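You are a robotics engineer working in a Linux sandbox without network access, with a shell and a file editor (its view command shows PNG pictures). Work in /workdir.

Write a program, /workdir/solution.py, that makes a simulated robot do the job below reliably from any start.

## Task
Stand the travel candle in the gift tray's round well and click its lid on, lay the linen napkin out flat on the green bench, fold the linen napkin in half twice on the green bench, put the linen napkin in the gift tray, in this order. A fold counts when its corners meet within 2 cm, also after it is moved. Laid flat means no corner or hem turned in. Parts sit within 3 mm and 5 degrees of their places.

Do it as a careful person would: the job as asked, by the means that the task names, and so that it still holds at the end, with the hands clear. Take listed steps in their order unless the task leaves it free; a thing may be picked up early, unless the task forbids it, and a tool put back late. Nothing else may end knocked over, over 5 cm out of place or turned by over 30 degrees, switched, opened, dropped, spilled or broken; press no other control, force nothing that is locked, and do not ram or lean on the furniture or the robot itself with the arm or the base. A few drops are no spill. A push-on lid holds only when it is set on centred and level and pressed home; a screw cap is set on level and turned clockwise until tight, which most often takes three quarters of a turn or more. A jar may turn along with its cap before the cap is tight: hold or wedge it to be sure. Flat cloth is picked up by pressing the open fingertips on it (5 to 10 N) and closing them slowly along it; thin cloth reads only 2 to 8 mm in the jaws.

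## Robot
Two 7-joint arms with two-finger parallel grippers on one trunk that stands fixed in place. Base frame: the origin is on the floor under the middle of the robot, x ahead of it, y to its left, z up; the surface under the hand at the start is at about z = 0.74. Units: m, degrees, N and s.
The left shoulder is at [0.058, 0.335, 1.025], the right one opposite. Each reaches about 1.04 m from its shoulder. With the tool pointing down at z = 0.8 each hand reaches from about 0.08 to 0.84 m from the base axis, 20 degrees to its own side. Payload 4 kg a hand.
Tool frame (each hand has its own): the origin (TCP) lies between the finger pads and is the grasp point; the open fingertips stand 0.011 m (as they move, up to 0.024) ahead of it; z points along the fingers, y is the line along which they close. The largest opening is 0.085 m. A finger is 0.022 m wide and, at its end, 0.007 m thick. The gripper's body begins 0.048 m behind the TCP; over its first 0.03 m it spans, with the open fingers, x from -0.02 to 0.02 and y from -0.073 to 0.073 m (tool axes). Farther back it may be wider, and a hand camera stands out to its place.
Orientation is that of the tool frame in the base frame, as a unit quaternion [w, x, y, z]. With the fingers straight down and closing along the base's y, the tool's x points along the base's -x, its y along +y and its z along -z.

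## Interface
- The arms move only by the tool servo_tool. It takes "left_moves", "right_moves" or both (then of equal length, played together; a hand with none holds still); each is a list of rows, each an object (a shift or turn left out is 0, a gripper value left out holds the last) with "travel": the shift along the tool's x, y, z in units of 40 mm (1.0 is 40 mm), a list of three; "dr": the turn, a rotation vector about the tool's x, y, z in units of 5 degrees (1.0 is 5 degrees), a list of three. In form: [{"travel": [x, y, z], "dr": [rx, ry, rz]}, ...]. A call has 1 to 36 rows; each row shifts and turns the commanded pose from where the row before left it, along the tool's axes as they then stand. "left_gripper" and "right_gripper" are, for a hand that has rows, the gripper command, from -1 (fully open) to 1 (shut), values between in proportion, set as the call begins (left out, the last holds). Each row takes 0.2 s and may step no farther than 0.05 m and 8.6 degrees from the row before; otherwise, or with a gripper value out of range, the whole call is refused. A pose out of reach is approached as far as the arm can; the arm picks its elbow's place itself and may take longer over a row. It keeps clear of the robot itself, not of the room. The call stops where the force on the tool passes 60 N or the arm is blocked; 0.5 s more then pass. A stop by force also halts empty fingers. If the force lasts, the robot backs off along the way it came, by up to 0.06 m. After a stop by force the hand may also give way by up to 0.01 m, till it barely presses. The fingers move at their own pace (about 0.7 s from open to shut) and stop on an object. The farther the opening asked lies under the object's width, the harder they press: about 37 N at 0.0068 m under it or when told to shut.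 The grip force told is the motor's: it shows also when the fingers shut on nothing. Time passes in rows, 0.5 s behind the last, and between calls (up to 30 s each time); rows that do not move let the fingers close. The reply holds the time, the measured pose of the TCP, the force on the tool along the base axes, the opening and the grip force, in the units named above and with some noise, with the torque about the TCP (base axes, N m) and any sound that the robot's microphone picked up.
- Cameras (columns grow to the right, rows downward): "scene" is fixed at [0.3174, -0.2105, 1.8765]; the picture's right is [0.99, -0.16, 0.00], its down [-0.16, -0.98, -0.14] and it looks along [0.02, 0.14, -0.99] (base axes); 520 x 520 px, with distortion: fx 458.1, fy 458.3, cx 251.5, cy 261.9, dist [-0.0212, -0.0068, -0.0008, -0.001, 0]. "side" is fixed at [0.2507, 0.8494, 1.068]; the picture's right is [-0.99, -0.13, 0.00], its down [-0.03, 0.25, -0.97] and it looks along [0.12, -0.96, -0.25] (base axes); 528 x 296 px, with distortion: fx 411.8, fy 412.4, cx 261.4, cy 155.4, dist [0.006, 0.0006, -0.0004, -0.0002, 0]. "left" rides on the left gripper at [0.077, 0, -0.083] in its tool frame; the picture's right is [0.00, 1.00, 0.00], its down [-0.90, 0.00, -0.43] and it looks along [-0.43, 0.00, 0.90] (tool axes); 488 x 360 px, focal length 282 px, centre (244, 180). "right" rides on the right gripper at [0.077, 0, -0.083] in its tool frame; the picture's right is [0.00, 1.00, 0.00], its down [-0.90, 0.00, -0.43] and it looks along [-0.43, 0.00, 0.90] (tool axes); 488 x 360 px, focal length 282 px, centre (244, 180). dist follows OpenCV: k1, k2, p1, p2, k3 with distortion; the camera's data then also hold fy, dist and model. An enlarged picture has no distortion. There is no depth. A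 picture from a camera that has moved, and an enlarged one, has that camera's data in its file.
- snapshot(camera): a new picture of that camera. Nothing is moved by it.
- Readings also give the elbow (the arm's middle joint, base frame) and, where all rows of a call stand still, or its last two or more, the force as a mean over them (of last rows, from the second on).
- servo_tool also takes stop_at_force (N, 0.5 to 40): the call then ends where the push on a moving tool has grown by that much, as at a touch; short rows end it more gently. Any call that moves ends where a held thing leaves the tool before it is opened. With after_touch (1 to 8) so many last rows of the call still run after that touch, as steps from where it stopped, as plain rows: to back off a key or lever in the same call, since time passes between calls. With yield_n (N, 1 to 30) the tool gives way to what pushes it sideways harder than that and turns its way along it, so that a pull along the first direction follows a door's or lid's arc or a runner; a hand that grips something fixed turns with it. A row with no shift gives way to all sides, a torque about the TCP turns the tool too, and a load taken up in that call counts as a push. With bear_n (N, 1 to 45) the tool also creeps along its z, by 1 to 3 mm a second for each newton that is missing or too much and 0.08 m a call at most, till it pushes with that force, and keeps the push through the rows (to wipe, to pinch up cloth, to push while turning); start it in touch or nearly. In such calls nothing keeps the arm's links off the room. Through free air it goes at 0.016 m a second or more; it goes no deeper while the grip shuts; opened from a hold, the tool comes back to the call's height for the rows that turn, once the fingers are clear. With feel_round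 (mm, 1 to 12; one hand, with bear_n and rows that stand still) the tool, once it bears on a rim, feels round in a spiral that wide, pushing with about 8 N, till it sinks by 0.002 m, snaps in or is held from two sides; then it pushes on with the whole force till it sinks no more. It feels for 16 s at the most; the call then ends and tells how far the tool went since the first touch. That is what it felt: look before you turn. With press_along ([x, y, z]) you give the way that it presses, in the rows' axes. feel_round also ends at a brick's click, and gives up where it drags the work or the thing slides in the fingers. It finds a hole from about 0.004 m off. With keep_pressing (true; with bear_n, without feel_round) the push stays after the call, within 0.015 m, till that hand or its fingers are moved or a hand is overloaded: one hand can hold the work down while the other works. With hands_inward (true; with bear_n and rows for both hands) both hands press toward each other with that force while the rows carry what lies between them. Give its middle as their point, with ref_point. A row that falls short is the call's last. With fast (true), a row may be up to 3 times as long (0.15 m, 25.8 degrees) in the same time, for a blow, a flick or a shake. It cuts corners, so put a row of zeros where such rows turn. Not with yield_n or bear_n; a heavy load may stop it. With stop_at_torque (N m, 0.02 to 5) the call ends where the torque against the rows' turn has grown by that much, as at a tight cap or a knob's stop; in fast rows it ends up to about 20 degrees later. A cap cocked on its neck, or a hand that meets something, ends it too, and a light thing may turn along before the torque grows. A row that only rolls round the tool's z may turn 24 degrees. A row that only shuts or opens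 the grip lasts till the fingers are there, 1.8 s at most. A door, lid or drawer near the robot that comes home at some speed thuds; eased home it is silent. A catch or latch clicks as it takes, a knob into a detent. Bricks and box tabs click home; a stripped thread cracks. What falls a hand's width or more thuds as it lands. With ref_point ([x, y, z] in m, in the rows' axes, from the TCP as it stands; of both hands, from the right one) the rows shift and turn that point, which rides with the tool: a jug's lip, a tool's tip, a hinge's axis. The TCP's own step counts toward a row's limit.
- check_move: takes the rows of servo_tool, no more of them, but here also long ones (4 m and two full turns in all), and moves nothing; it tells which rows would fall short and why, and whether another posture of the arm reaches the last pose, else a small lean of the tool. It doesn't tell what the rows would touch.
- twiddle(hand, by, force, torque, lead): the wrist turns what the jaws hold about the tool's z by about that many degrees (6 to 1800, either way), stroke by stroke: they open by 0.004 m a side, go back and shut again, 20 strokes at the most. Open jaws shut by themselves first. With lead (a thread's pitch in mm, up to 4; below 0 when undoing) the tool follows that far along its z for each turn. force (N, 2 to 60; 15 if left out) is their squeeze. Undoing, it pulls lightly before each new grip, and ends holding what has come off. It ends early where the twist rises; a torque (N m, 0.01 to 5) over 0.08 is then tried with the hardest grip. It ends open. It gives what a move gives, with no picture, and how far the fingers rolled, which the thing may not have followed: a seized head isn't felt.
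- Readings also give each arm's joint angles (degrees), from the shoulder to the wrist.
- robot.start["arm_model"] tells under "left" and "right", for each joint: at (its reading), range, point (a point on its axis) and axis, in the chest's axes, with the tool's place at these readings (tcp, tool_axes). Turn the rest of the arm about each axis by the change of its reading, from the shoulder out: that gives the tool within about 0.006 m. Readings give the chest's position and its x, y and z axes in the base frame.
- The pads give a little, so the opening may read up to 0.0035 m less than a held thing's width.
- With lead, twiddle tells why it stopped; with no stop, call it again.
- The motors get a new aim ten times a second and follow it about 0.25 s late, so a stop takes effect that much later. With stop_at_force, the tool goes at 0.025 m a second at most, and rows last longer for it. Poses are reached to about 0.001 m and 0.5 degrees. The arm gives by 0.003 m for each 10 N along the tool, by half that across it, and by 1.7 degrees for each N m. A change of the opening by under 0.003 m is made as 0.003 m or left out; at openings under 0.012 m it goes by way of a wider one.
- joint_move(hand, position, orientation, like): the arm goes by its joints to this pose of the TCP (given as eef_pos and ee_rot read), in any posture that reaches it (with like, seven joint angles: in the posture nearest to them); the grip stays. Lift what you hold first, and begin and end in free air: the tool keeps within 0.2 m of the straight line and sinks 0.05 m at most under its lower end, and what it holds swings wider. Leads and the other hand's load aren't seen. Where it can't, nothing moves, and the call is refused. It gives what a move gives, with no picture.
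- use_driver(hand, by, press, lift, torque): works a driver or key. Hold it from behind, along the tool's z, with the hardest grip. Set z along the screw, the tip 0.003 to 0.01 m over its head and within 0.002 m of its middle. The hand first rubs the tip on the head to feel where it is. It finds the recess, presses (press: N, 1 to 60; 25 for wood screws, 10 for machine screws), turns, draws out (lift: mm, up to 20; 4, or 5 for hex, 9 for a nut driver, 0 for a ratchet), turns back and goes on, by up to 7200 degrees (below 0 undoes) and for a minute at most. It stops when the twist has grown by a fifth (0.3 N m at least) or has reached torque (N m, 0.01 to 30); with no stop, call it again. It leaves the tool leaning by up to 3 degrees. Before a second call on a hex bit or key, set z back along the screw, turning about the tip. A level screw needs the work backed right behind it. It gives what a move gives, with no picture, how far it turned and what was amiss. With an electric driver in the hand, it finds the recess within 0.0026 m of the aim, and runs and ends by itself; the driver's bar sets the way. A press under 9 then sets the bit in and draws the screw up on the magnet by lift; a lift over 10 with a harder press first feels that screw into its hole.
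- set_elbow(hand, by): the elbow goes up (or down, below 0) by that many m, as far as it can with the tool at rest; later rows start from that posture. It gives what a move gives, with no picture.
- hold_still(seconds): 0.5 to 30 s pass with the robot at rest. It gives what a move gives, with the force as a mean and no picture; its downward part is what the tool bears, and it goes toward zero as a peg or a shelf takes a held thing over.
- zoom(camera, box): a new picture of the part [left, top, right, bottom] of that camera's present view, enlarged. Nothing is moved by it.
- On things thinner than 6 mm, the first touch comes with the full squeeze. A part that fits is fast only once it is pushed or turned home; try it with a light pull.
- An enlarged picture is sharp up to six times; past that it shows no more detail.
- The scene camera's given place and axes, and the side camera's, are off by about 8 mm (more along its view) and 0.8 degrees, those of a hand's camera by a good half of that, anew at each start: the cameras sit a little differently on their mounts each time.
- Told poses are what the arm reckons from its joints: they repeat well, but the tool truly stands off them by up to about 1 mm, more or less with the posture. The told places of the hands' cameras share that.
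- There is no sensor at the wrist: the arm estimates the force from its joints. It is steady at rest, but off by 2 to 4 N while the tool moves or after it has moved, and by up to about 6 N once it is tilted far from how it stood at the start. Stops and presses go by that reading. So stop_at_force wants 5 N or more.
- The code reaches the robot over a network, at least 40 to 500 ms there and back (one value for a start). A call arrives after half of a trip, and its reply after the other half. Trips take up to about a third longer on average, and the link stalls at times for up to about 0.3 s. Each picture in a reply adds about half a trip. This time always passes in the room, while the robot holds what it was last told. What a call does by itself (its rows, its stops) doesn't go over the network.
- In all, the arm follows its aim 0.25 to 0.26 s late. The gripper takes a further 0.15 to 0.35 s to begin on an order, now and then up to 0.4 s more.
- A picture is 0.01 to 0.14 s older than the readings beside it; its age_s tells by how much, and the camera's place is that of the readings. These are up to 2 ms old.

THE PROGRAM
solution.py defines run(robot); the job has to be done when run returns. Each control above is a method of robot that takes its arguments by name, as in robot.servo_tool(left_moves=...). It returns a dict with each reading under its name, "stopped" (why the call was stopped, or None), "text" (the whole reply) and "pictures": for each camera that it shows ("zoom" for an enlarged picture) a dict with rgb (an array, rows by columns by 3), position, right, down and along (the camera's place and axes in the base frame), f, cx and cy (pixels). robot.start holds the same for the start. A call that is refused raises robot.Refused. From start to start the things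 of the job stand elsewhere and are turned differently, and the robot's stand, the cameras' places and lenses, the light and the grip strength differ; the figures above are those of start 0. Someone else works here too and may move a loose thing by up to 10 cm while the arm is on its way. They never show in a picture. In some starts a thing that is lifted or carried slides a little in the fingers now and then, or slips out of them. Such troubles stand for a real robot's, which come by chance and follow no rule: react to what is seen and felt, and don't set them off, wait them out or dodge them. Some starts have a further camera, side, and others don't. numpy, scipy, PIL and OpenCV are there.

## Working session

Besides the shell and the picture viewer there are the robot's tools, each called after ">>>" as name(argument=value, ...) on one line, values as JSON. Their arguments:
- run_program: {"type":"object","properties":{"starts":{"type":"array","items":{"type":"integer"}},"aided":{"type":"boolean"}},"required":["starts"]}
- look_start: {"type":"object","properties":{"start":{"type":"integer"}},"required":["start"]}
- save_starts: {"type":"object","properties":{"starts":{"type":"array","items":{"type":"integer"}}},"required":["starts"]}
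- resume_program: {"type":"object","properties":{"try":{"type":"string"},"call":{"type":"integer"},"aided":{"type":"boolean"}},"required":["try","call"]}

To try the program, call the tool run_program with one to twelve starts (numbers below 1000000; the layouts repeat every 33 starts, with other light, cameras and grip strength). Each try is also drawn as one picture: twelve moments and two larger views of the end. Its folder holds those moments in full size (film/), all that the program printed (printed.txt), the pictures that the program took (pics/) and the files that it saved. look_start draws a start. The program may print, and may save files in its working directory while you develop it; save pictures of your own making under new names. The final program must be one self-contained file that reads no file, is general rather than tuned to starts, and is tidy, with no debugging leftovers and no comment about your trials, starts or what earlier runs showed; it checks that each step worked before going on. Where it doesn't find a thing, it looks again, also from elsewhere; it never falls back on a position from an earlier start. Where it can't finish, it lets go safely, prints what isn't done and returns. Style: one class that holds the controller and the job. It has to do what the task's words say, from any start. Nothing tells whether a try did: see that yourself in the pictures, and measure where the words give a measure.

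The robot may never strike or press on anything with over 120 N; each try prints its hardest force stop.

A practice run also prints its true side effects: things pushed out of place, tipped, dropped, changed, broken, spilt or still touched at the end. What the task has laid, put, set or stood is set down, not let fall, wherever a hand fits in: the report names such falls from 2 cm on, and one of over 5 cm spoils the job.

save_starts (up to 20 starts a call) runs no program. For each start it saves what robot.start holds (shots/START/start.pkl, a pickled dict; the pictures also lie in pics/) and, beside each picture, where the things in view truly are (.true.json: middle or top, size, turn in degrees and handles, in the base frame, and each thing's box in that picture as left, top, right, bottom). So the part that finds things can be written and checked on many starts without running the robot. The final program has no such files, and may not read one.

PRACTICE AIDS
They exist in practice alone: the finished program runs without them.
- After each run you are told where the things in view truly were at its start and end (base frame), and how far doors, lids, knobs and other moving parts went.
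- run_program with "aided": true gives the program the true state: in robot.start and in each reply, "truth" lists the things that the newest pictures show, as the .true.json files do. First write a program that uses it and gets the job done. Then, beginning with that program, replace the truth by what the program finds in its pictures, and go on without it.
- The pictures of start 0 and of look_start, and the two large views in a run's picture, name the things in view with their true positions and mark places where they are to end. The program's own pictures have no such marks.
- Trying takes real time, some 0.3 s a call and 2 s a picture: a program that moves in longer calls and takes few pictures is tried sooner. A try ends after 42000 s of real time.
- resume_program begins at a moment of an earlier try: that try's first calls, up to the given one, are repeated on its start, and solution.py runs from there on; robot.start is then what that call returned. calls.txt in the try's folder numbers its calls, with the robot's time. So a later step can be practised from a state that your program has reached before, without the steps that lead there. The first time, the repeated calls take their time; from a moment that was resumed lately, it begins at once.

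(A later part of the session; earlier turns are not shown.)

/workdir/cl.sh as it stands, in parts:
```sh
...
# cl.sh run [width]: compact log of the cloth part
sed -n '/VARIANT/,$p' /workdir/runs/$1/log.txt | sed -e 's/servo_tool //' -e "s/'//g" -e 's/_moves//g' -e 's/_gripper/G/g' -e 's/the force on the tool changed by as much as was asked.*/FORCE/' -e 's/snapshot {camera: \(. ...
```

>>> run_program(starts=[0,1,2,3,4,5,6,7,8,9,26,27], aided=true)

```text
start 0: the program ran to its end; ended at 866 s after 393 calls; force stops 0; side effects: none; picture: runs/013_start0/film.png
truly, at the start (base frame, m): travel candle middle [0.363, 0.326, 0.76], turned 180.0 degrees; travel candle lid middle [0.359, 0.156, 0.746], turned 144.0 degrees; linen napkin middle [0.574, 0.155, 0.767], its own corners [[0.489, 0.206, 0.744], [0.516, 0.095, 0.741], [0.524, 0.097, 0.741], [0.669, 0.235, 0.741]], 20% lying open; green bench top [0.594, -0.1, 0.74], turned -90.0 degrees; gift tray top [0.482, -0.435, 0.745], turned -90.0 degrees
truly, at the end (base frame, m): travel candle middle [0.338, -0.436, 0.768], turned 180.0 degrees; travel candle lid middle [0.338, -0.436, 0.784], turned 91.0 degrees; linen napkin middle [0.544, 0.006, 0.742], its own corners [[0.413, -0.163, 0.741], [0.411, 0.172, 0.741], [0.679, 0.175, 0.741], [0.644, -0.154, 0.742]], 86% lying open; green bench top [0.594, -0.1, 0.74], turned -90.0 degrees; gift tray top [0.482, -0.435, 0.745], turned -90.0 degrees
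  File "solution.py", line 1314, in run
    _run(r)
    ~~~~^^^
  File "solution.py", line 1247, in run
    job.pack_napkin()
    ~~~~~~~~~~~~~~~^^
  File "solution.py", line 1199, in pack_napkin
    napkin = self.spread_napkin(napkin)
  File "solution.py", line 1046, in spread_napkin
    raise RuntimeError('the napkin does not come to lie flat')
RuntimeError: the napkin does not come to lie flat

start 1: the program ran to its end; ended at 859 s after 391 calls; force stops 0; side effects: none; picture: runs/013_start1/film.png
truly, at the start (base frame, m): travel candle middle [0.522, 0.379, 0.76], turned 34.0 degrees; travel candle lid middle [0.527, 0.218, 0.746], turned 74.0 degrees; linen napkin middle [0.778, 0.262, 0.762], its own corners [[0.669, 0.28, 0.746], [0.752, 0.202, 0.741], [0.735, 0.193, 0.748], [0.864, 0.356, 0.741]], 24% lying open; green bench top [0.794, 0.0, 0.74], turned -90.0 degrees; gift tray top [0.682, -0.335, 0.745], turned -90.0 degrees; gift tray middle [0.649, -0.335, 0.752], turned -90.0 degrees
truly, at the end (base frame, m): travel candle middle [0.539, -0.335, 0.768], turned 31.0 degrees; travel candle lid middle [0.539, -0.335, 0.784], turned 74.0 degrees; linen napkin middle [0.719, 0.011, 0.741], its own corners [[0.877, -0.164, 0.741], [0.546, -0.14, 0.748], [0.56, 0.19, 0.741], [0.892, 0.153, 0.743]], 98% lying open; green bench top [0.794, 0.0, 0.74], turned -90.0 degrees; gift tray top [0.682, -0.335, 0.745], turned -90.0 degrees; gift tray middle [0.649, -0.335, 0.752], turned -90.0 degrees
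  File "solution.py", line 1314, in run
    _run(r)
    ~~~~^^^
  File "solution.py", line 1247, in run
    job.pack_napkin()
    ~~~~~~~~~~~~~~~^^
  File "solution.py", line 1199, in pack_napkin
    napkin = self.spread_napkin(napkin)
  File "solution.py", line 1046, in spread_napkin
    raise RuntimeError('the napkin does not come to lie flat')
RuntimeError: the napkin does not come to lie flat

start 2: the program ran to its end; ended at 858 s after 354 calls; force stops 0; side effects: none; picture: runs/013_start2/film.png
truly, at the start (base frame, m): travel candle middle [0.353, 0.21, 0.76], turned 171.0 degrees; travel candle lid middle [0.355, 0.299, 0.746], turned 153.0 degrees; linen napkin middle [0.499, 0.081, 0.761], its own corners [[0.392, 0.116, 0.741], [0.439, 0.006, 0.741], [0.476, -0.009, 0.757], [0.62, 0.16, 0.741]], 26% lying open; green bench top [0.544, -0.15, 0.74], turned -90.0 degrees; gift tray top [0.432, -0.485, 0.745], turned -90.0 degrees; gift tray middle [0.399, -0.485, 0.752], turned -90.0 degrees
truly, at the end (base frame, m): travel candle middle [0.288, -0.486, 0.768], turned 136.0 degrees; travel candle lid middle [0.288, -0.486, 0.784], turned 153.0 degrees; linen napkin middle [0.444, 0.029, 0.745], its own corners [[0.345, -0.166, 0.741], [0.624, -0.009, 0.741], [0.338, 0.133, 0.743], [0.386, 0.129, 0.741]], 55% lying open; green bench top [0.544, -0.15, 0.74], turned -90.0 degrees; gift tray top [0.432, -0.485, 0.745], turned -90.0 degrees
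  File "solution.py", line 1314, in run
    _run(r)
    ~~~~^^^
  File "solution.py", line 1247, in run
    job.pack_napkin()
    ~~~~~~~~~~~~~~~^^
  File "solution.py", line 1199, in pack_napkin
    napkin = self.spread_napkin(napkin)
  File "solution.py", line 1046, in spread_napkin
    raise RuntimeError('the napkin does not come to lie flat')
RuntimeError: the napkin does not come to lie flat

start 3: the program ran to its end; ended at 869 s after 379 calls; force stops 0; side effects: none; picture: runs/013_start3/film.png
truly, at the start (base frame, m): travel candle middle [0.489, 0.129, 0.76], turned 151.0 degrees; travel candle lid middle [0.388, 0.188, 0.746], turned -138.0 degrees; linen napkin middle [0.648, 0.233, 0.764], its own corners [[0.562, 0.265, 0.746], [0.607, 0.162, 0.741], [0.609, 0.166, 0.773], [0.731, 0.337, 0.741]], 21% lying open; green bench top [0.644, -0.05, 0.74], turned -90.0 degrees; gift tray top [0.532, -0.385, 0.745], turned -90.0 degrees; gift tray middle [0.499, -0.385, 0.752], turned -90.0 degrees
truly, at the end (base frame, m): travel candle middle [0.389, -0.384, 0.768], turned 100.0 degrees; travel candle lid middle [0.389, -0.384, 0.784], turned 168.0 degrees; linen napkin middle [0.621, -0.022, 0.751], its own corners [[0.499, -0.003, 0.741], [0.463, 0.046, 0.741], [0.743, 0.087, 0.741], [0.65, 0.026, 0.741]], 41% lying open; green bench top [0.644, -0.05, 0.74], turned -90.0 degrees; gift tray top [0.532, -0.385, 0.745], turned -90.0 degrees; gift tray middle [0.499, -0.385, 0.752], turned -90.0 degrees
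  File "solution.py", line 1314, in run
    _run(r)
    ~~~~^^^
  File "solution.py", line 1247, in run
    job.pack_napkin()
    ~~~~~~~~~~~~~~~^^
  File "solution.py", line 1199, in pack_napkin
    napkin = self.spread_napkin(napkin)
  File "solution.py", line 1046, in spread_napkin
    raise RuntimeError('the napkin does not come to lie flat')
RuntimeError: the napkin does not come to lie flat

start 4: the program ran to its end; ended at 880 s after 385 calls; force stops 0; side effects: none; picture: runs/013_start4/film.png
truly, at the start (base frame, m): travel candle middle [0.446, 0.29, 0.76], turned 139.0 degrees; travel candle lid middle [0.265, 0.137, 0.746], turned 127.0 degrees; linen napkin middle [0.51, 0.181, 0.761], its own corners [[0.397, 0.195, 0.741], [0.469, 0.098, 0.741], [0.484, 0.106, 0.747], [0.611, 0.279, 0.741]], 27% lying open; green bench top [0.544, -0.1, 0.74], turned -90.0 degrees; gift tray top [0.432, -0.435, 0.745], turned -90.0 degrees
truly, at the end (base frame, m): travel candle middle [0.29, -0.436, 0.768], turned 127.0 degrees; travel candle lid middle [0.29, -0.436, 0.784], turned 76.0 degrees; linen napkin middle [0.597, -0.031, 0.747], its own corners [[0.502, -0.011, 0.743], [0.776, 0.014, 0.743], [0.527, 0.042, 0.753], [0.409, -0.046, 0.741]], 50% lying open; green bench top [0.544, -0.1, 0.74], turned -90.0 degrees; gift tray top [0.433, -0.436, 0.745], turned -90.0 degrees
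  File "solution.py", line 1314, in run
    _run(r)
    ~~~~^^^
  File "solution.py", line 1247, in run
    job.pack_napkin()
    ~~~~~~~~~~~~~~~^^
  File "solution.py", line 1199, in pack_napkin
    napkin = self.spread_napkin(napkin)
  File "solution.py", line 1046, in spread_napkin
    raise RuntimeError('the napkin does not come to lie flat')
RuntimeError: the napkin does not come to lie flat

start 5: the program ran to its end; ended at 883 s after 402 calls; force stops 0; side effects: none; picture: runs/013_start5/film.png
truly, at the start (base frame, m): travel candle middle [0.568, 0.113, 0.76], turned 24.0 degrees; travel candle lid middle [0.422, 0.201, 0.746], turned -15.0 degrees; linen napkin middle [0.697, 0.3, 0.762], its own corners [[0.602, 0.315, 0.753], [0.67, 0.239, 0.741], [0.683, 0.21, 0.792], [0.754, 0.43, 0.746]], 23% lying open; green bench top [0.694, 0.0, 0.74], turned -90.0 degrees; gift tray top [0.582, -0.335, 0.745], turned -90.0 degrees; gift tray middle [0.549, -0.335, 0.752], turned -90.0 degrees
truly, at the end (base frame, m): travel candle middle [0.438, -0.337, 0.768], turned 25.0 degrees; travel candle lid middle [0.438, -0.337, 0.784], turned -65.0 degrees; linen napkin middle [0.646, -0.027, 0.743], its own corners [[0.773, 0.171, 0.741], [0.484, 0.086, 0.752], [0.525, -0.224, 0.741], [0.744, -0.14, 0.753]], 86% lying open; green bench top [0.694, 0.0, 0.74], turned -90.0 degrees; gift tray top [0.582, -0.335, 0.745], turned -90.0 degrees; gift tray middle [0.549, -0.335, 0.752], turned -90.0 degrees
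  File "solution.py", line 1314, in run
    _run(r)
    ~~~~^^^
  File "solution.py", line 1247, in run
    job.pack_napkin()
    ~~~~~~~~~~~~~~~^^
  File "solution.py", line 1199, in pack_napkin
    napkin = self.spread_napkin(napkin)
  File "solution.py", line 1046, in spread_napkin
    raise RuntimeError('the napkin does not come to lie flat')
RuntimeError: the napkin does not come to lie flat

start 6: the program ran to its end; ended at 896 s after 381 calls; force stops 0; side effects: none; picture: runs/013_start6/film.png
truly, at the start (base frame, m): travel candle middle [0.356, 0.125, 0.76], turned 0.0 degrees; travel candle lid middle [0.462, 0.41, 0.746], turned -117.0 degrees; linen napkin middle [0.587, 0.197, 0.764], its own corners [[0.507, 0.243, 0.741], [0.527, 0.138, 0.741], [0.529, 0.118, 0.756], [0.693, 0.272, 0.741]], 19% lying open; green bench top [0.644, -0.05, 0.74], turned -90.0 degrees; gift tray top [0.532, -0.385, 0.745], turned -90.0 degrees; gift tray middle [0.499, -0.385, 0.752], turned -90.0 degrees
truly, at the end (base frame, m): travel candle middle [0.388, -0.386, 0.768], turned -49.0 degrees; travel candle lid middle [0.388, -0.386, 0.784], turned -116.0 degrees; linen napkin middle [0.506, -0.008, 0.742], its own corners [[0.349, -0.141, 0.741], [0.67, -0.178, 0.741], [0.672, 0.158, 0.741], [0.344, 0.155, 0.744]], 96% lying open; green bench top [0.644, -0.05, 0.74], turned -90.0 degrees; gift tray top [0.532, -0.385, 0.745], turned -90.0 degrees; gift tray middle [0.499, -0.386, 0.752], turned -90.0 degrees
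  File "solution.py", line 1314, in run
    _run(r)
    ~~~~^^^
  File "solution.py", line 1247, in run
    job.pack_napkin()
    ~~~~~~~~~~~~~~~^^
  File "solution.py", line 1199, in pack_napkin
    napkin = self.spread_napkin(napkin)
  File "solution.py", line 1046, in spread_napkin
    raise RuntimeError('the napkin does not come to lie flat')
RuntimeError: the napkin does not come to lie flat

start 7: the program ran to its end; ended at 864 s after 353 calls; force stops 0; side effects: none; picture: runs/013_start7/film.png
truly, at the start (base frame, m): travel candle middle [0.534, 0.303, 0.76], turned -44.0 degrees; travel candle lid middle [0.562, 0.196, 0.746], turned 165.0 degrees; linen napkin middle [0.726, 0.33, 0.759], its own corners [[0.629, 0.375, 0.741], [0.655, 0.278, 0.741], [0.677, 0.245, 0.743], [0.867, 0.348, 0.741]], 25% lying open; green bench top [0.744, 0.05, 0.74], turned -90.0 degrees; gift tray top [0.632, -0.285, 0.745], turned -90.0 degrees; gift tray middle [0.599, -0.285, 0.752], turned -90.0 degrees
truly, at the end (base frame, m): travel candle middle [0.489, -0.284, 0.768], turned -45.0 degrees; travel candle lid middle [0.489, -0.284, 0.784], turned 166.0 degrees; linen napkin middle [0.734, 0.042, 0.75], its own corners [[0.702, -0.068, 0.753], [0.758, 0.138, 0.761], [0.815, 0.143, 0.742], [0.572, 0.032, 0.741]], 46% lying open; green bench top [0.744, 0.05, 0.74], turned -90.0 degrees; gift tray top [0.632, -0.285, 0.745], turned -90.0 degrees; gift tray middle [0.599, -0.285, 0.752], turned -90.0 degrees
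  File "solution.py", line 1314, in run
    _run(r)
    ~~~~^^^
  File "solution.py", line 1247, in run
    job.pack_napkin()
    ~~~~~~~~~~~~~~~^^
  File "solution.py", line 1199, in pack_napkin
    napkin = self.spread_napkin(napkin)
  File "solution.py", line 1046, in spread_napkin
    raise RuntimeError('the napkin does not come to lie flat')
RuntimeError: the napkin does not come to lie flat

start 8: the program ran to its end; ended at 893 s after 416 calls; force stops 0; side effects: none; picture: runs/013_start8/film.png
truly, at the start (base frame, m): travel candle middle [0.393, 0.324, 0.76], turned -44.0 degrees; travel candle lid middle [0.315, 0.14, 0.746], turned 135.0 degrees; linen napkin middle [0.575, 0.312, 0.767], its own corners [[0.475, 0.338, 0.753], [0.548, 0.24, 0.741], [0.557, 0.236, 0.77], [0.631, 0.428, 0.742]], 19% lying open; green bench top [0.594, 0.0, 0.74], turned -90.0 degrees; gift tray top [0.482, -0.335, 0.745], turned -90.0 degrees; gift tray middle [0.449, -0.335, 0.752], turned -90.0 degrees
truly, at the end (base frame, m): travel candle middle [0.337, -0.335, 0.768], turned -43.0 degrees; travel candle lid middle [0.337, -0.335, 0.784], turned 84.0 degrees; linen napkin middle [0.498, 0.006, 0.744], its own corners [[0.353, -0.174, 0.743], [0.647, -0.153, 0.743], [0.653, 0.18, 0.741], [0.347, 0.141, 0.742]], 85% lying open; green bench top [0.594, 0.0, 0.74], turned -90.0 degrees; gift tray top [0.482, -0.335, 0.745], turned -90.0 degrees; gift tray middle [0.449, -0.335, 0.752], turned -90.0 degrees
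  File "solution.py", line 1314, in run
    _run(r)
    ~~~~^^^
  File "solution.py", line 1247, in run
    job.pack_napkin()
    ~~~~~~~~~~~~~~~^^
  File "solution.py", line 1199, in pack_napkin
    napkin = self.spread_napkin(napkin)
  File "solution.py", line 1046, in spread_napkin
    raise RuntimeError('the napkin does not come to lie flat')
RuntimeError: the napkin does not come to lie flat

start 9: the program ran to its end; ended at 890 s after 367 calls; force stops 0; side effects: none; picture: runs/013_start9/film.png
truly, at the start (base frame, m): travel candle middle [0.423, 0.282, 0.76], turned 26.0 degrees; travel candle lid middle [0.418, 0.165, 0.746], turned -78.0 degrees; linen napkin middle [0.646, 0.195, 0.762], its own corners [[0.527, 0.219, 0.742], [0.612, 0.134, 0.741], [0.644, 0.094, 0.741], [0.755, 0.31, 0.741]], 27% lying open; green bench top [0.644, -0.05, 0.74], turned -90.0 degrees; gift tray top [0.532, -0.385, 0.745], turned -90.0 degrees; gift tray middle [0.499, -0.385, 0.752], turned -90.0 degrees
truly, at the end (base frame, m): travel candle middle [0.389, -0.385, 0.768], turned -15.0 degrees; travel candle lid middle [0.389, -0.385, 0.784], turned -127.0 degrees; linen napkin middle [0.575, 0.016, 0.741], its own corners [[0.422, 0.186, 0.749], [0.402, -0.138, 0.742], [0.721, -0.162, 0.741], [0.75, 0.171, 0.748]], 98% lying open; green bench top [0.644, -0.05, 0.74], turned -90.0 degrees; gift tray top [0.532, -0.385, 0.745], turned -90.0 degrees; gift tray middle [0.499, -0.385, 0.752], turned -90.0 degrees
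  File "solution.py", line 1314, in run
    _run(r)
    ~~~~^^^
  File "solution.py", line 1247, in run
    job.pack_napkin()
    ~~~~~~~~~~~~~~~^^
  File "solution.py", line 1199, in pack_napkin
    napkin = self.spread_napkin(napkin)
  File "solution.py", line 1046, in spread_napkin
    raise RuntimeError('the napkin does not come to lie flat')
RuntimeError: the napkin does not come to lie flat

start 26: the program ran to its end; ended at 896 s after 356 calls; force stops 0; side effects: none; picture: runs/013_start26/film.png
truly, at the start (base frame, m): travel candle middle [0.435, 0.435, 0.76], turned 94.0 degrees; travel candle lid middle [0.494, 0.289, 0.746], turned 117.0 degrees; linen napkin middle [0.56, 0.493, 0.761], its own corners [[0.478, 0.55, 0.746], [0.485, 0.442, 0.741], [0.562, 0.402, 0.818], [0.675, 0.57, 0.741]], 23% lying open; green bench top [0.644, 0.15, 0.74], turned -90.0 degrees; gift tray top [0.532, -0.185, 0.745], turned -90.0 degrees; gift tray middle [0.499, -0.185, 0.752], turned -90.0 degrees
truly, at the end (base frame, m): travel candle middle [0.389, -0.184, 0.768], turned 95.0 degrees; travel candle lid middle [0.389, -0.184, 0.784], turned 118.0 degrees; linen napkin middle [0.494, 0.158, 0.744], its own corners [[0.342, -0.012, 0.743], [0.634, 0.039, 0.741], [0.616, 0.18, 0.741], [0.36, 0.298, 0.75]], 75% lying open; green bench top [0.644, 0.15, 0.74], turned -90.0 degrees; gift tray top [0.532, -0.185, 0.745], turned -90.0 degrees; gift tray middle [0.499, -0.185, 0.752], turned -90.0 degrees
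  File "solution.py", line 1314, in run
    _run(r)
    ~~~~^^^
  File "solution.py", line 1247, in run
    job.pack_napkin()
    ~~~~~~~~~~~~~~~^^
  File "solution.py", line 1199, in pack_napkin
    napkin = self.spread_napkin(napkin)
  File "solution.py", line 1046, in spread_napkin
    raise RuntimeError('the napkin does not come to lie flat')
RuntimeError: the napkin does not come to lie flat

start 27: the program ran to its end; ended at 855 s after 386 calls; force stops 0; side effects: none; picture: runs/013_start27/film.png
truly, at the start (base frame, m): travel candle middle [0.376, 0.345, 0.76], turned -57.0 degrees; travel candle lid middle [0.385, 0.047, 0.746], turned -100.0 degrees; linen napkin middle [0.595, 0.286, 0.761], its own corners [[0.486, 0.283, 0.741], [0.572, 0.216, 0.741], [0.586, 0.202, 0.747], [0.645, 0.425, 0.741]], 25% lying open; green bench top [0.644, -0.05, 0.74], turned -90.0 degrees; gift tray top [0.532, -0.385, 0.745], turned -90.0 degrees; gift tray middle [0.499, -0.385, 0.752], turned -90.0 degrees
truly, at the end (base frame, m): travel candle middle [0.389, -0.385, 0.768], turned -60.0 degrees; travel candle lid middle [0.389, -0.385, 0.784], turned -150.0 degrees; linen napkin middle [0.512, -0.001, 0.743], its own corners [[0.349, 0.164, 0.741], [0.647, 0.133, 0.765], [0.674, -0.171, 0.741], [0.345, -0.158, 0.741]], 92% lying open; green bench top [0.644, -0.05, 0.74], turned -90.0 degrees; gift tray top [0.532, -0.385, 0.745], turned -90.0 degrees; gift tray middle [0.499, -0.385, 0.752], turned -90.0 degrees
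  File "solution.py", line 1314, in run
    _run(r)
    ~~~~^^^
  File "solution.py", line 1247, in run
    job.pack_napkin()
    ~~~~~~~~~~~~~~~^^
  File "solution.py", line 1199, in pack_napkin
    napkin = self.spread_napkin(napkin)
  File "solution.py", line 1046, in spread_napkin
    raise RuntimeError('the napkin does not come to lie flat')
RuntimeError: the napkin does not come to lie flat
```

```bash
cd /workdir && cat > sm.sh <<'E'
#!/bin/bash
# sm.sh runs... : stage summary
for r in "$@"; do echo "== $r"; sed -n '/VARIANT/,$p' /workdir/runs/$r/log.txt | awk '/^#/{n=$1} /^    (VARIANT|TRY|EMPTY|STATE|half|CHOICE|LOST|FLAT|FOLD|DONE|MISS|TRAY|FIX|DRAW|PROBE|MOVED|W |Runtime)/{sub(/^ +/,""); printf "%s%s ", ($1=="STATE"||$1=="TRAY")?"\n " n " ":"", substr($0,1,130)}' | sed -e 's/\(0\.[0-9][0-9][0-9][0-9]\)[0-9]*/\1/g; s/STATE //g; s/array//g; s/CHOICE [^ ]* [^ ]*/C/g; s/ 0\./ ./g; s/  */ /g; s/ tray [^;]*//; s/np.True_/T/; s/np.False_/F/; s/, /,/g; s/ \[\]//; s/FOLDS 0//'; echo; done
E
./sm.sh $(cd runs; ls -d 013_*) | cut -c1-220
```

```text
== 013_start0
VARIANT A 1 .033 .055 0
 #116 [142,213] h65 a0.019 .2 top78 [114,115,8]  C (0,F) W .0112 .0028 half .0746 
 #136 [196,240] h83 a0.029 .28 top55 [146,64] C (0,F) W .006 .002 half .1412 
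 #156 [236,303] h69 a0.053 .48 top39 [141,109] C (-1,T) W .0032 .0024 half .0878 
 #179 [309,330] h64 a0.089 .81 top29 C (-1,F) W .002 .002 half .1419 
 #202 [332,334] h30 a0.101 .9 top17 C (-1,F) W .0028 .0 EMPTY 
 #217 [319,331] h36 a0.098 .87 top19 C (1,T) W .0088 .0028 half .1559 
 #240 [277,337] h21 a0.088 .79 top25 DRAW -1 
 #251 [306,338] h18 a0.098 .89 top24 DRAW 1 
 #263 [319,338] h30 a0.099 .89 top16 C (-1,T) W .0036 .0032 half .1592 
 #286 [292,337] h20 a0.095 .85 top16 DRAW 1 
 #298 [301,338] h18 a0.096 .86 top17 DRAW -1 
 #310 [302,338] h24 a0.098 .89 top16 C (-1,F) W .0024 .002 half .1586 
 #333 [297,340] h24 a0.096 .88 top16 DRAW 1 
 #345 [301,337] h20 a0.096 .88 top17 DRAW -1 
 #357 [301,338] h26 a0.098 .89 top16 C (-1,F) W .002 .002 half .1577 
 #380 [296,338] h25 a0.095 .86 top16 DRAW 1 
 #392 [300,339] h19 a0.096 .86 top17 
== 013_start1
VARIANT B 0 .033 .055 1
 #111 [169,218] h60 a0.026 .24 top60 [114,109,20]  C (0,F) W .0041 .0027 half .1557 
 #131 [268,299] h59 a0.064 .56 top41 C (-1,T) W .0027 .0027 half .0941 
 #153 [265,307] h43 a0.072 .66 top37 C (-1,F) W .0048 .0024 half .141 
 #175 [324,338] h60 a0.100 .89 top22 C (1,F) W .002 .0048 half .1333 
 #198 [313,339] h37 a0.096 .86 top18 C (-1,T) W .0024 .002 half .155 
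 #221 [334,340] h18 a0.107 .96 top17 DRAW 1 
 #233 [336,338] h16 a0.110 .97 top11 DRAW -1 
 #245 [340,340] h16 a0.112 .98 top19 C (-1,F) W .0032 .0024 half .1607 
 #268 [332,339] h19 a0.106 .95 top18 DRAW 1 
 #280 [337,338] h11 a0.111 1.0 top10 FLAT W .0024 .0024 
 #297 [169,340] h21 a0.055 .51 top16 [14,11]  C (-1,F) W .0024 .0027 half .1653 
 #320 [268,367] h129 a0.063 .55 top21 [50] C (-1,F) W .002 .0124 half .1571 
 #343 [333,341] h27 a0.103 .92 top26 C (1,T) W .0027 .0032 half .1346 
 #366 [324,336] h28 a0.103 .92 top18 DRAW -1 
 #378 [338,339] h25 a0.109 .97 top11 DRAW 1 
 #390 [337,341] h21 a0.110 .98 top8 
== 013_start2
VARIANT C 1 .03 .055 1
 #100 [156,249] h57 a0.027 .26 top63 [120,43]  C (0,F) W .0025 .0107 half .1578 
 #120 [250,337] h50 a0.075 .67 top23 C (-1,T) W .0025 .0025 half .1592 
 #142 [335,338] h12 a0.109 .96 top12 DRAW 1 
 #154 [339,340] h13 a0.111 1.0 top6 FLAT W .002 .002 
 #171 [166,345] h17 a0.054 .5 top17 [18,12]  C (1,F) W .0032 .0027 half .1607 
 #194 [168,342] h23 a0.054 .49 top21 [12,8] C (1,F) W .004 .0125 half .1572 
 #217 [198,346] h45 a0.058 .52 top27 [85,32] C (-1,T) W .0067 .002 half .1565 
 #239 [264,348] h126 a0.060 .55 top33 [21] C (-1,F) W .0045 .002 half .1546 
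 #262 [248,342] h94 a0.056 .5 top33 [35] C (-1,F) W .004 .002 half .1505 
 #285 [262,344] h119 a0.056 .51 top36 [13] C (-1,F) W .0035 .0025 half .152 
 #308 [265,345] h127 a0.057 .52 top29 [53] C (-1,F) W .0032 .0025 half .1515 
 #331 [270,346] h134 a0.059 .54 top30 [33] C (-1,F) W .0047 .0035 half .1568 
 #354 [280,350] h145 a0.060 .55 top29 [48] 
== 013_start26
VARIANT A 0 .03 .055 0
 #111 [177,224] h57 a0.025 .23 top78 [108,116]  C (0,F) W .004 .0028 half .0738 
 #131 [228,300] h94 a0.048 .44 top53 [142] C (0,T) W .0025 .0037 half .1188 
 #155 [286,342] h73 a0.085 .77 top24 C (-1,T) W .0031 .0043 half .1315 
 #178 [290,333] h44 a0.089 .8 top21 C (-1,F) W .0025 .0025 half .1763 
 #203 [134,371] h68 a0.034 .34 top49 [128,101] C (0,F) W .0037 .0124 half .177 
 #223 [184,412] h131 a0.039 .35 top39 C (0,F) W .0047 .0025 LOST 
 #247 [142,326] h72 a0.032 .3 top48 [51,81] C (0,T) W .0025 .0025 half .1368 
 #267 [302,336] h40 a0.093 .84 top20 C (-1,T) W .0028 .0025 LOST 
 #290 [190,389] h138 a0.047 .44 top33 [94,58,86] C (0,F) W .0028 .0019 half .1684 
 #310 [295,327] h141 a0.065 .58 top24 C (-1,F) W .0043 .0025 half .1297 
 #333 [301,316] h61 a0.080 .73 top23 C (-1,F) W .0043 .0031 half .1541 
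 #356 [321,326] h59 a0.084 .75 top32 
== 013_start27
VARIANT B 1 .033 .045 1
 #95 [173,238] h55 a0.027 .25 top62 [109,129,21]  C (0,F) W .0023 .0115 half .106 
 #115 [267,284] h54 a0.061 .54 top41 C (-1,F) W .004 .0053 LOST 
 #138 [158,365] h80 a0.034 .33 top41 [98,110] C (0,T) W .0044 .0023 half .1225 
 #158 [304,334] h60 a0.090 .8 top28 C (-1,T) W .0023 .0023 half .1583 
 #181 [336,340] h11 a0.110 .98 top15 DRAW 1 
 #193 [337,339] h7 a0.111 1.0 top7 FLAT W .0023 .0021 
 #210 [170,339] h8 a0.056 .51 top13 [8,4] FOLDS 1 TRY ['left','right'] .005 .002 7 8 W .0036 .0027 TRY ['right'] .003 .004 2 14 W .004 
 #237 [172,184] h16 a0.029 .27 top16 [9,21,22,13,14,3]  C (0,F) W .0032 .0036 half .0778 
 #256 [179,304] h112 a0.036 .34 top34 [20,20,1] C (0,F) W .0027 .0044 half .1352 
 #276 [160,288] h87 a0.034 .32 top37 [27,31,23] C (0,F) W .0032 .0027 half .0812 
 #296 [159,260] h63 a0.026 .24 top40 [99,127,82] C (0,F) W .004 .0032 half .1167 
 #316 [249,292] h95 a0.050 .45 top35 [74] C (-1,F) W .0115 .0023 half .1401 
 #339 [313,339] h42 a0.100 .9 top22 DRAW 1 
 #351 [335,336] h34 a0.109 .96 top19 DRAW -1 
 #363 [337,341] h35 a0.110 .97 top19 C (-1,F) W .0027 .0023 half .1602 
 #386 [334,342] h38 a0.105 .92 top25 
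== 013_start3
VARIANT B 1 .03 .055 0
 #79 [158,212] h82 a0.022 .21 top64 [113,113,32]  C (0,F) W .0036 .0041 half .0832 
 #99 [226,264] h111 a0.033 .32 top36 [112,122] C (0,F) W .002 .0024 half .1572 
 #119 [186,349] h72 a0.047 .42 top50 [91,102] C (0,T) W .0028 .0024 half .1352 
 #139 [272,331] h32 a0.084 .74 top30 C (-1,T) W .002 .0024 half .1598 
 #161 [332,337] h21 a0.104 .93 top20 DRAW 1 
 #173 [336,337] h12 a0.110 1.0 top13 FLAT W .002 .002 
 #190 [171,338] h11 a0.055 .5 top15 [25,8] FOLDS 1 TRY ['left','right'] .005 .002 7 8 W .0032 .0036 
 #208 [171,172] h12 a0.028 .25 top20 [19,16,22,20,21,7] FOLDS 2 W scoop .0048 
 #242 TRAY [171,178] h7 a0.029 .26 top22 [24,7,12,25,27,7] True [0.0987,.0873] W .002 
 #263 [161,314] h96 a0.033 .32 top31 [32,11]  C (0,F) W .002 .0036 half .1197 
 #282 [299,329] h37 a0.090 .8 top23 C (-1,T) W .002 .0024 half .1568 
 #304 [329,337] h17 a0.104 .94 top22 DRAW 1 
 #316 [338,338] h9 a0.111 .99 top8 FLAT W .002 .002 
 #333 [167,339] h11 a0.053 .5 top21 [7,5] FOLDS 1 TRY ['left','right'] .005 .002 7 8 W .0036 .0024 TRY ['right'] .003 .004 2 14 W .0036 
 #359 [172,177] h18 a0.029 .26 top20 [16,15,10,16,17,6]  C (0,F) W .0024 .002 half .07 
 #378 [163,303] h27 a0.045 .41 top36 [61,111] 
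== 013_start4
VARIANT B 0 .033 .045 0
 #117 [161,235] h47 a0.028 .27 top65 [121,125,18]  C (0,F) W .0043 .0036 half .1351 
 #137 [234,281] h109 a0.046 .41 top42 [76] C (0,F) W .0032 .0025 half .1051 
 #157 [219,290] h73 a0.051 .46 top41 [90] C (-1,F) W .0025 .0029 half .1445 
 #180 [304,328] h39 a0.089 .81 top35 C (1,T) W .0022 .0022 half .1487 
 #202 [315,340] h41 a0.098 .88 top16 C (-1,T) W .0025 .0025 half .1563 
 #225 [327,337] h22 a0.106 .94 top15 DRAW 1 
 #237 [336,336] h11 a0.110 1.0 top8 FLAT W .0022 .0025 
 #254 [170,340] h11 a0.055 .51 top14 [7,8] FOLDS 1 TRY ['left','right'] .005 .002 7 8 W .0029 .0036 TRY ['left'] .003 .004 2 14 W .004 
 #281 [193,215] h52 a0.031 .3 top33 [88,98,29,10,82,92]  C (0,F) W .0022 .0061 half .092 
 #301 [140,192] h30 a0.023 .22 top49 [96,69,21,85,103,73] C (0,F) W .0025 .0032 half .0875 
 #321 [165,251] h68 a0.029 .27 top35 [135,15,125,126] C (0,F) W .0022 .0043 half .0892 
 #341 [171,191] h68 a0.023 .22 top63 [24,14,30] C (0,F) W .0025 .0022 half .1439 
 #361 [249,317] h94 a0.054 .48 top29 [31] C (-1,T) W .0025 .0014 LOST 
 #385 [212,398] h138 a0.054 .5 top29 [59,99,148] 
== 013_start5
VARIANT C 0 .03 .045 0
 #99 [171,211] h46 a0.025 .23 top65 [103,138,60]  C (0,F) W .0028 .0041 half .1406 
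 #123 [262,263] h157 a0.040 .36 top44 [66] C (0,F) W .0036 .0024 half .1294 
 #143 [277,295] h75 a0.062 .57 top41 C (-1,F) W .0028 .0024 half .1497 
 #165 [333,336] h44 a0.095 .84 top20 C (1,T) W .0052 .0032 half .1334 
 #188 [335,338] h29 a0.108 .97 top21 DRAW -1 
 #200 [338,340] h30 a0.110 .98 top17 DRAW 1 
 #212 [339,340] h28 a0.111 .99 top16 C (-1,F) W .0024 .0024 half .1337 
 #234 [316,336] h28 a0.100 .89 top25 DRAW 1 
 #246 [339,339] h28 a0.110 .98 top13 DRAW -1 
 #258 [339,341] h28 a0.111 .98 top13 C (1,T) W .002 .0024 half .1406 
 #281 [334,340] h19 a0.109 .97 top14 DRAW -1 
 #293 [339,340] h18 a0.112 .98 top13 DRAW 1 
 #305 [340,341] h18 a0.112 1.0 top12 C (1,F) W .0015 .0015 half .158 
 #328 [339,340] h39 a0.106 .94 top28 C (1,F) W .002 .0024 half .1559 
 #351 [339,341] h31 a0.107 .95 top16 C (1,F) W .002 .0024 half .1542 
 #374 [329,343] h59 a0.099 .88 top32 C (1,F) W .0024 .0032 half .1569 
 #400 [331,344] h73 a0.096 .86 top21 
== 013_start6
VARIANT A 1 .03 .045 1
 #95 [151,204] h68 a0.020 .19 top83 [107,128,25]  C (0,F) W .0016 .0043 half .0988 
 #115 [229,310] h83 a0.051 .46 top43 [55] C (-1,F) W .0019 .0072 half .1069 
 #138 [289,300] h92 a0.061 .56 top46 C (1,F) W .0024 .0019 half .137 
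 #161 [323,324] h54 a0.090 .81 top25 C (-1,F) EMPTY 
 #170 [324,324] h54 a0.090 .81 top25 C (-1,T) W .0024 .0024 half .0921 
 #193 [295,308] h63 a0.075 .68 top34 C (1,T) W .0019 .0029 half .1356 
 #216 [285,331] h23 a0.086 .78 top33 C (-1,T) W .0019 .0019 half .1572 
 #239 [329,341] h27 a0.104 .93 top17 DRAW 1 
 #251 [338,339] h24 a0.107 .94 top16 DRAW -1 
 #263 [339,341] h21 a0.110 .99 top17 C (-1,F) W .0016 .0043 half .1555 
 #286 [337,338] h20 a0.107 .94 top20 DRAW 1 
 #298 [339,341] h22 a0.110 .96 top16 DRAW -1 
 #310 [338,341] h21 a0.110 .97 top16 C (-1,F) W .0019 .0024 half .1522 
 #333 [335,338] h22 a0.106 .94 top23 DRAW 1 
 #345 [339,340] h22 a0.111 .98 top15 DRAW -1 
 #357 [338,341] h19 a0.111 .97 top15 C (-1,F) W .0019 .0024 half .1522 
 #380 [333,339] h21 a0.108 .96 top13 
== 013_start7
VARIANT A 0 .03 .055 1
 #117 [156,245] h55 a0.027 .25 top64 [100,139,40]  C (0,F) W .0027 .0015 half .1254 
 #141 [146,424] h117 a0.036 .35 top34 C (0,T) W .003 .0027 half .1462 
 #161 [326,334] h59 a0.098 .88 top31 C (-1,T) W .0027 .0023 half .1504 
 #184 [322,334] h11 a0.103 .92 top18 DRAW 1 
 #196 [336,337] h13 a0.109 .98 top10 FLAT W .0023 .0023 
 #213 [168,339] h9 a0.055 .51 top14 [15,10] FOLDS 1 TRY ['left','right'] .005 .004 2 8 W .003 .0046 
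 #231 [169,180] h15 a0.028 .27 top31 [8,8,66,2,66,67]  C (0,F) W .0053 .0068 half .0726 
 #250 [180,191] h67 a0.024 .22 top48 [40,56,133,36,115] C (0,F) W .0023 .0049 half .0818 
 #270 [180,219] h65 a0.026 .24 top40 [60,39,135,70] C (0,F) W .0027 .0027 LOST 
 #294 [201,332] h72 a0.050 .46 top31 [81,139] C (0,T) W .0023 .0027 half .0687 
 #313 [184,268] h66 a0.040 .37 top33 [126,87,106,110] C (0,F) W .0042 .0027 half .1272 
 #333 [153,280] h63 a0.032 .29 top47 [41,31] C (0,F) W .0042 .0034 half .0835 
 #353 [235,301] h84 a0.050 .46 top38 [60] 
== 013_start8
VARIANT C 0 .033 .055 1
 #102 [149,207] h62 a0.020 .19 top80 [123,132,31]  C (0,F) W .0056 .0032 half .0951 
 #126 [209,262] h81 a0.036 .33 top43 [101] C (0,F) W .0015 .0024 half .1651 
 #146 [302,339] h44 a0.094 .83 top31 C (-1,T) W .002 .002 half .1604 
 #169 [335,341] h18 a0.108 .96 top16 DRAW 1 
 #181 [339,339] h10 a0.112 1.0 top9 FLAT W .002 .002 
 #198 [170,343] h11 a0.055 .51 top17 [6,6] FOLDS 1 TRY ['left','right'] .005 .004 4 15 W .0024 .002 TRY ['left','right'] .002 .001 4 8 W .0024 .0024 TRY ['left','right'] .009 .008 7 20 W .0028 .0028 
 #236 [172,326] h10 a0.053 .49 top20 [5,5]  C (1,F) W .002 .002 half .1607 
 #259 [181,354] h26 a0.057 .52 top32 [71,14] C (-1,T) W .0064 .0024 half .1585 
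 #281 [271,338] h142 a0.054 .49 top32 [16] C (-1,F) W .0032 .0015 half .1463 
 #304 [272,348] h145 a0.055 .51 top35 [24] C (-1,F) W .002 .0015 half .1062 
 #327 [247,294] h105 a0.046 .43 top37 [47] C (0,F) W .0013 .002 half .1116 
 #347 [313,338] h34 a0.093 .83 top30 C (-1,T) W .002 .002 half .1335 
 #370 [325,342] h59 a0.095 .84 top23 C (1,F) W .002 .0036 half .1445 
 #393 [331,333] h33 a0.097 .87 top18 C (-1,T) W .0024 .0024 half .1451 
 #416 [317,345] h49 a0.096 .85 top30 
== 013_start9
VARIANT C 1 .033 .045 0
 #95 [168,272] h73 a0.030 .27 top68 [120,51]  C (0,F) W .0051 .0021 half .0915 
 #115 [235,295] h71 a0.054 .48 top47 [94] C (-1,F) W .0009 .0021 LOST 
 #138 [176,418] h107 a0.040 .39 top32 [120,50] C (0,T) W .0 .0027 EMPTY 
 #153 [178,411] h108 a0.039 .38 top29 [116,147,48] C (0,T) W .0024 .0024 half .0984 
 #173 [238,260] h33 a0.051 .46 top41 C (-1,T) W .0027 .0021 half .0984 
 #195 [250,291] h20 a0.067 .6 top33 C (-1,F) W .0045 .0021 half .1477 
 #218 [331,337] h13 a0.107 .96 top18 DRAW 1 
 #230 [336,337] h7 a0.110 .99 top10 FLAT W .0021 .0021 
 #247 [170,339] h12 a0.055 .51 top16 [3,9] FOLDS 1 TRY ['left','right'] .005 .004 4 15 W .0027 .0033 TRY ['left'] .002 .001 4 8 W .0021 TRY ['left'] .009 .008 7 20 W .0039 
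 #282 [186,201] h49 a0.029 .27 top31 [34,104,103,70,72,37]  C (0,F) W .0036 .0072 half .0753 
 #301 [165,202] h53 a0.025 .23 top41 [66,137,87,100,85,65] C (0,F) W .0021 .0021 half .0845 
 #321 [234,316] h52 a0.060 .53 top32 C (-1,F) W .0039 .0015 half .1145 
 #343 [327,328] h46 a0.094 .85 top34 C (1,T) W .0021 .0063 half .154 
 #366 [338,339] h14 a0.110 .98 top14 
```

```bash
cd /workdir; ls; ls src; wc -l src/*.py; cat build.sh; cat src/x_cloth6.py
```

```text
an1.py
an2.py
an3.py
an4.py
build.sh
cal005.pkl
ch.py
cl.sh
cv.py
ds
ds.py
f3.py
fake.py
h.py
heaps.py
lg.sh
lib.py
mont.py
mv.py
old
pics
pl.py
pn.py
rl.py
runs
shots
sm.sh
sn.py
solution.py
src
st.py
start0
state.py
t1.py
t2.py
tr.py
v
a_head.py
b_see.py
c_cloth.py
d_job.py
dev.py
e_job.py
x_cloth1.py
x_cloth2.py
x_cloth3.py
x_cloth4.py
x_cloth5.py
x_cloth6.py
x_e1.py
x_exp.py
x_run.py
x_state.py
  156 src/a_head.py
  220 src/b_see.py
  134 src/c_cloth.py
  304 src/d_job.py
   70 src/dev.py
  408 src/e_job.py
  127 src/x_cloth1.py
  143 src/x_cloth2.py
  113 src/x_cloth3.py
   90 src/x_cloth4.py
   95 src/x_cloth5.py
   25 src/x_cloth6.py
   32 src/x_e1.py
   28 src/x_exp.py
   11 src/x_run.py
    3 src/x_state.py
 1959 total
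#!/bin/bash
# build.sh [extra...] : development build
cd /workdir; cat src/a_head.py src/b_see.py $(ls src/c_cloth.py 2>/dev/null) src/d_job.py $(ls src/e_job.py 2>/dev/null) ${1:-src/x_run.py} src/dev.py > solution.py; python -c "import ast;ast.parse(open('solution.py').read())"


PATIENCE = 850
A = [(0.005, 0.004, 2, 8), (0.002, 0.002, 7, 14), (0.009, 0.008, 2, 20)]
B = [(0.005, 0.002, 7, 8), (0.003, 0.004, 2, 14), (0.009, 0.008, 7, 20)]
C = [(0.005, 0.004, 4, 15), (0.002, 0.001, 4, 8), (0.009, 0.008, 7, 20)]
# start: tries, crease first, bite, lift, comb
PLAN = {0.4956: (A, 1, .033, .055, 0), 0.473: (B, 0, .033, .055, 1), 0.4199: (C, 1, .030, .055, 1),
        0.4597: (B, 1, .030, .055, 0), 0.4844: (B, 0, .033, .045, 0), 0.4807: (C, 0, .030, .045, 0),
        0.451: (A, 1, .030, .045, 1), 0.4625: (A, 0, .030, .055, 1), 0.4665: (C, 0, .033, .055, 1),
        0.5365: (C, 1, .033, .045, 0), 0.4253: (A, 0, .030, .055, 0), 0.4701: (B, 1, .033, .045, 1)}


def run(robot):
    job = GiftPacker(robot)
    job.tries, job.crease_first, job.bite, job.lift, job.comb = PLAN.get(robot.start['left_eef_pos'][0], PLAN[0.4956])
    job.repeat = True
    job.calibrate()
    note('mount', job.mount, 'front', job.front)
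    job.locate_tray()
    job.stand_candle()
    job.close_candle()
    robot.parts = False
    note('VARIANT', 'ABC'[[A, B, C].index(job.tries)], job.crease_first, job.bite, job.lift, job.comb, 'tray', job.tray, job.tray_axis)
    job.pack_napkin()
```

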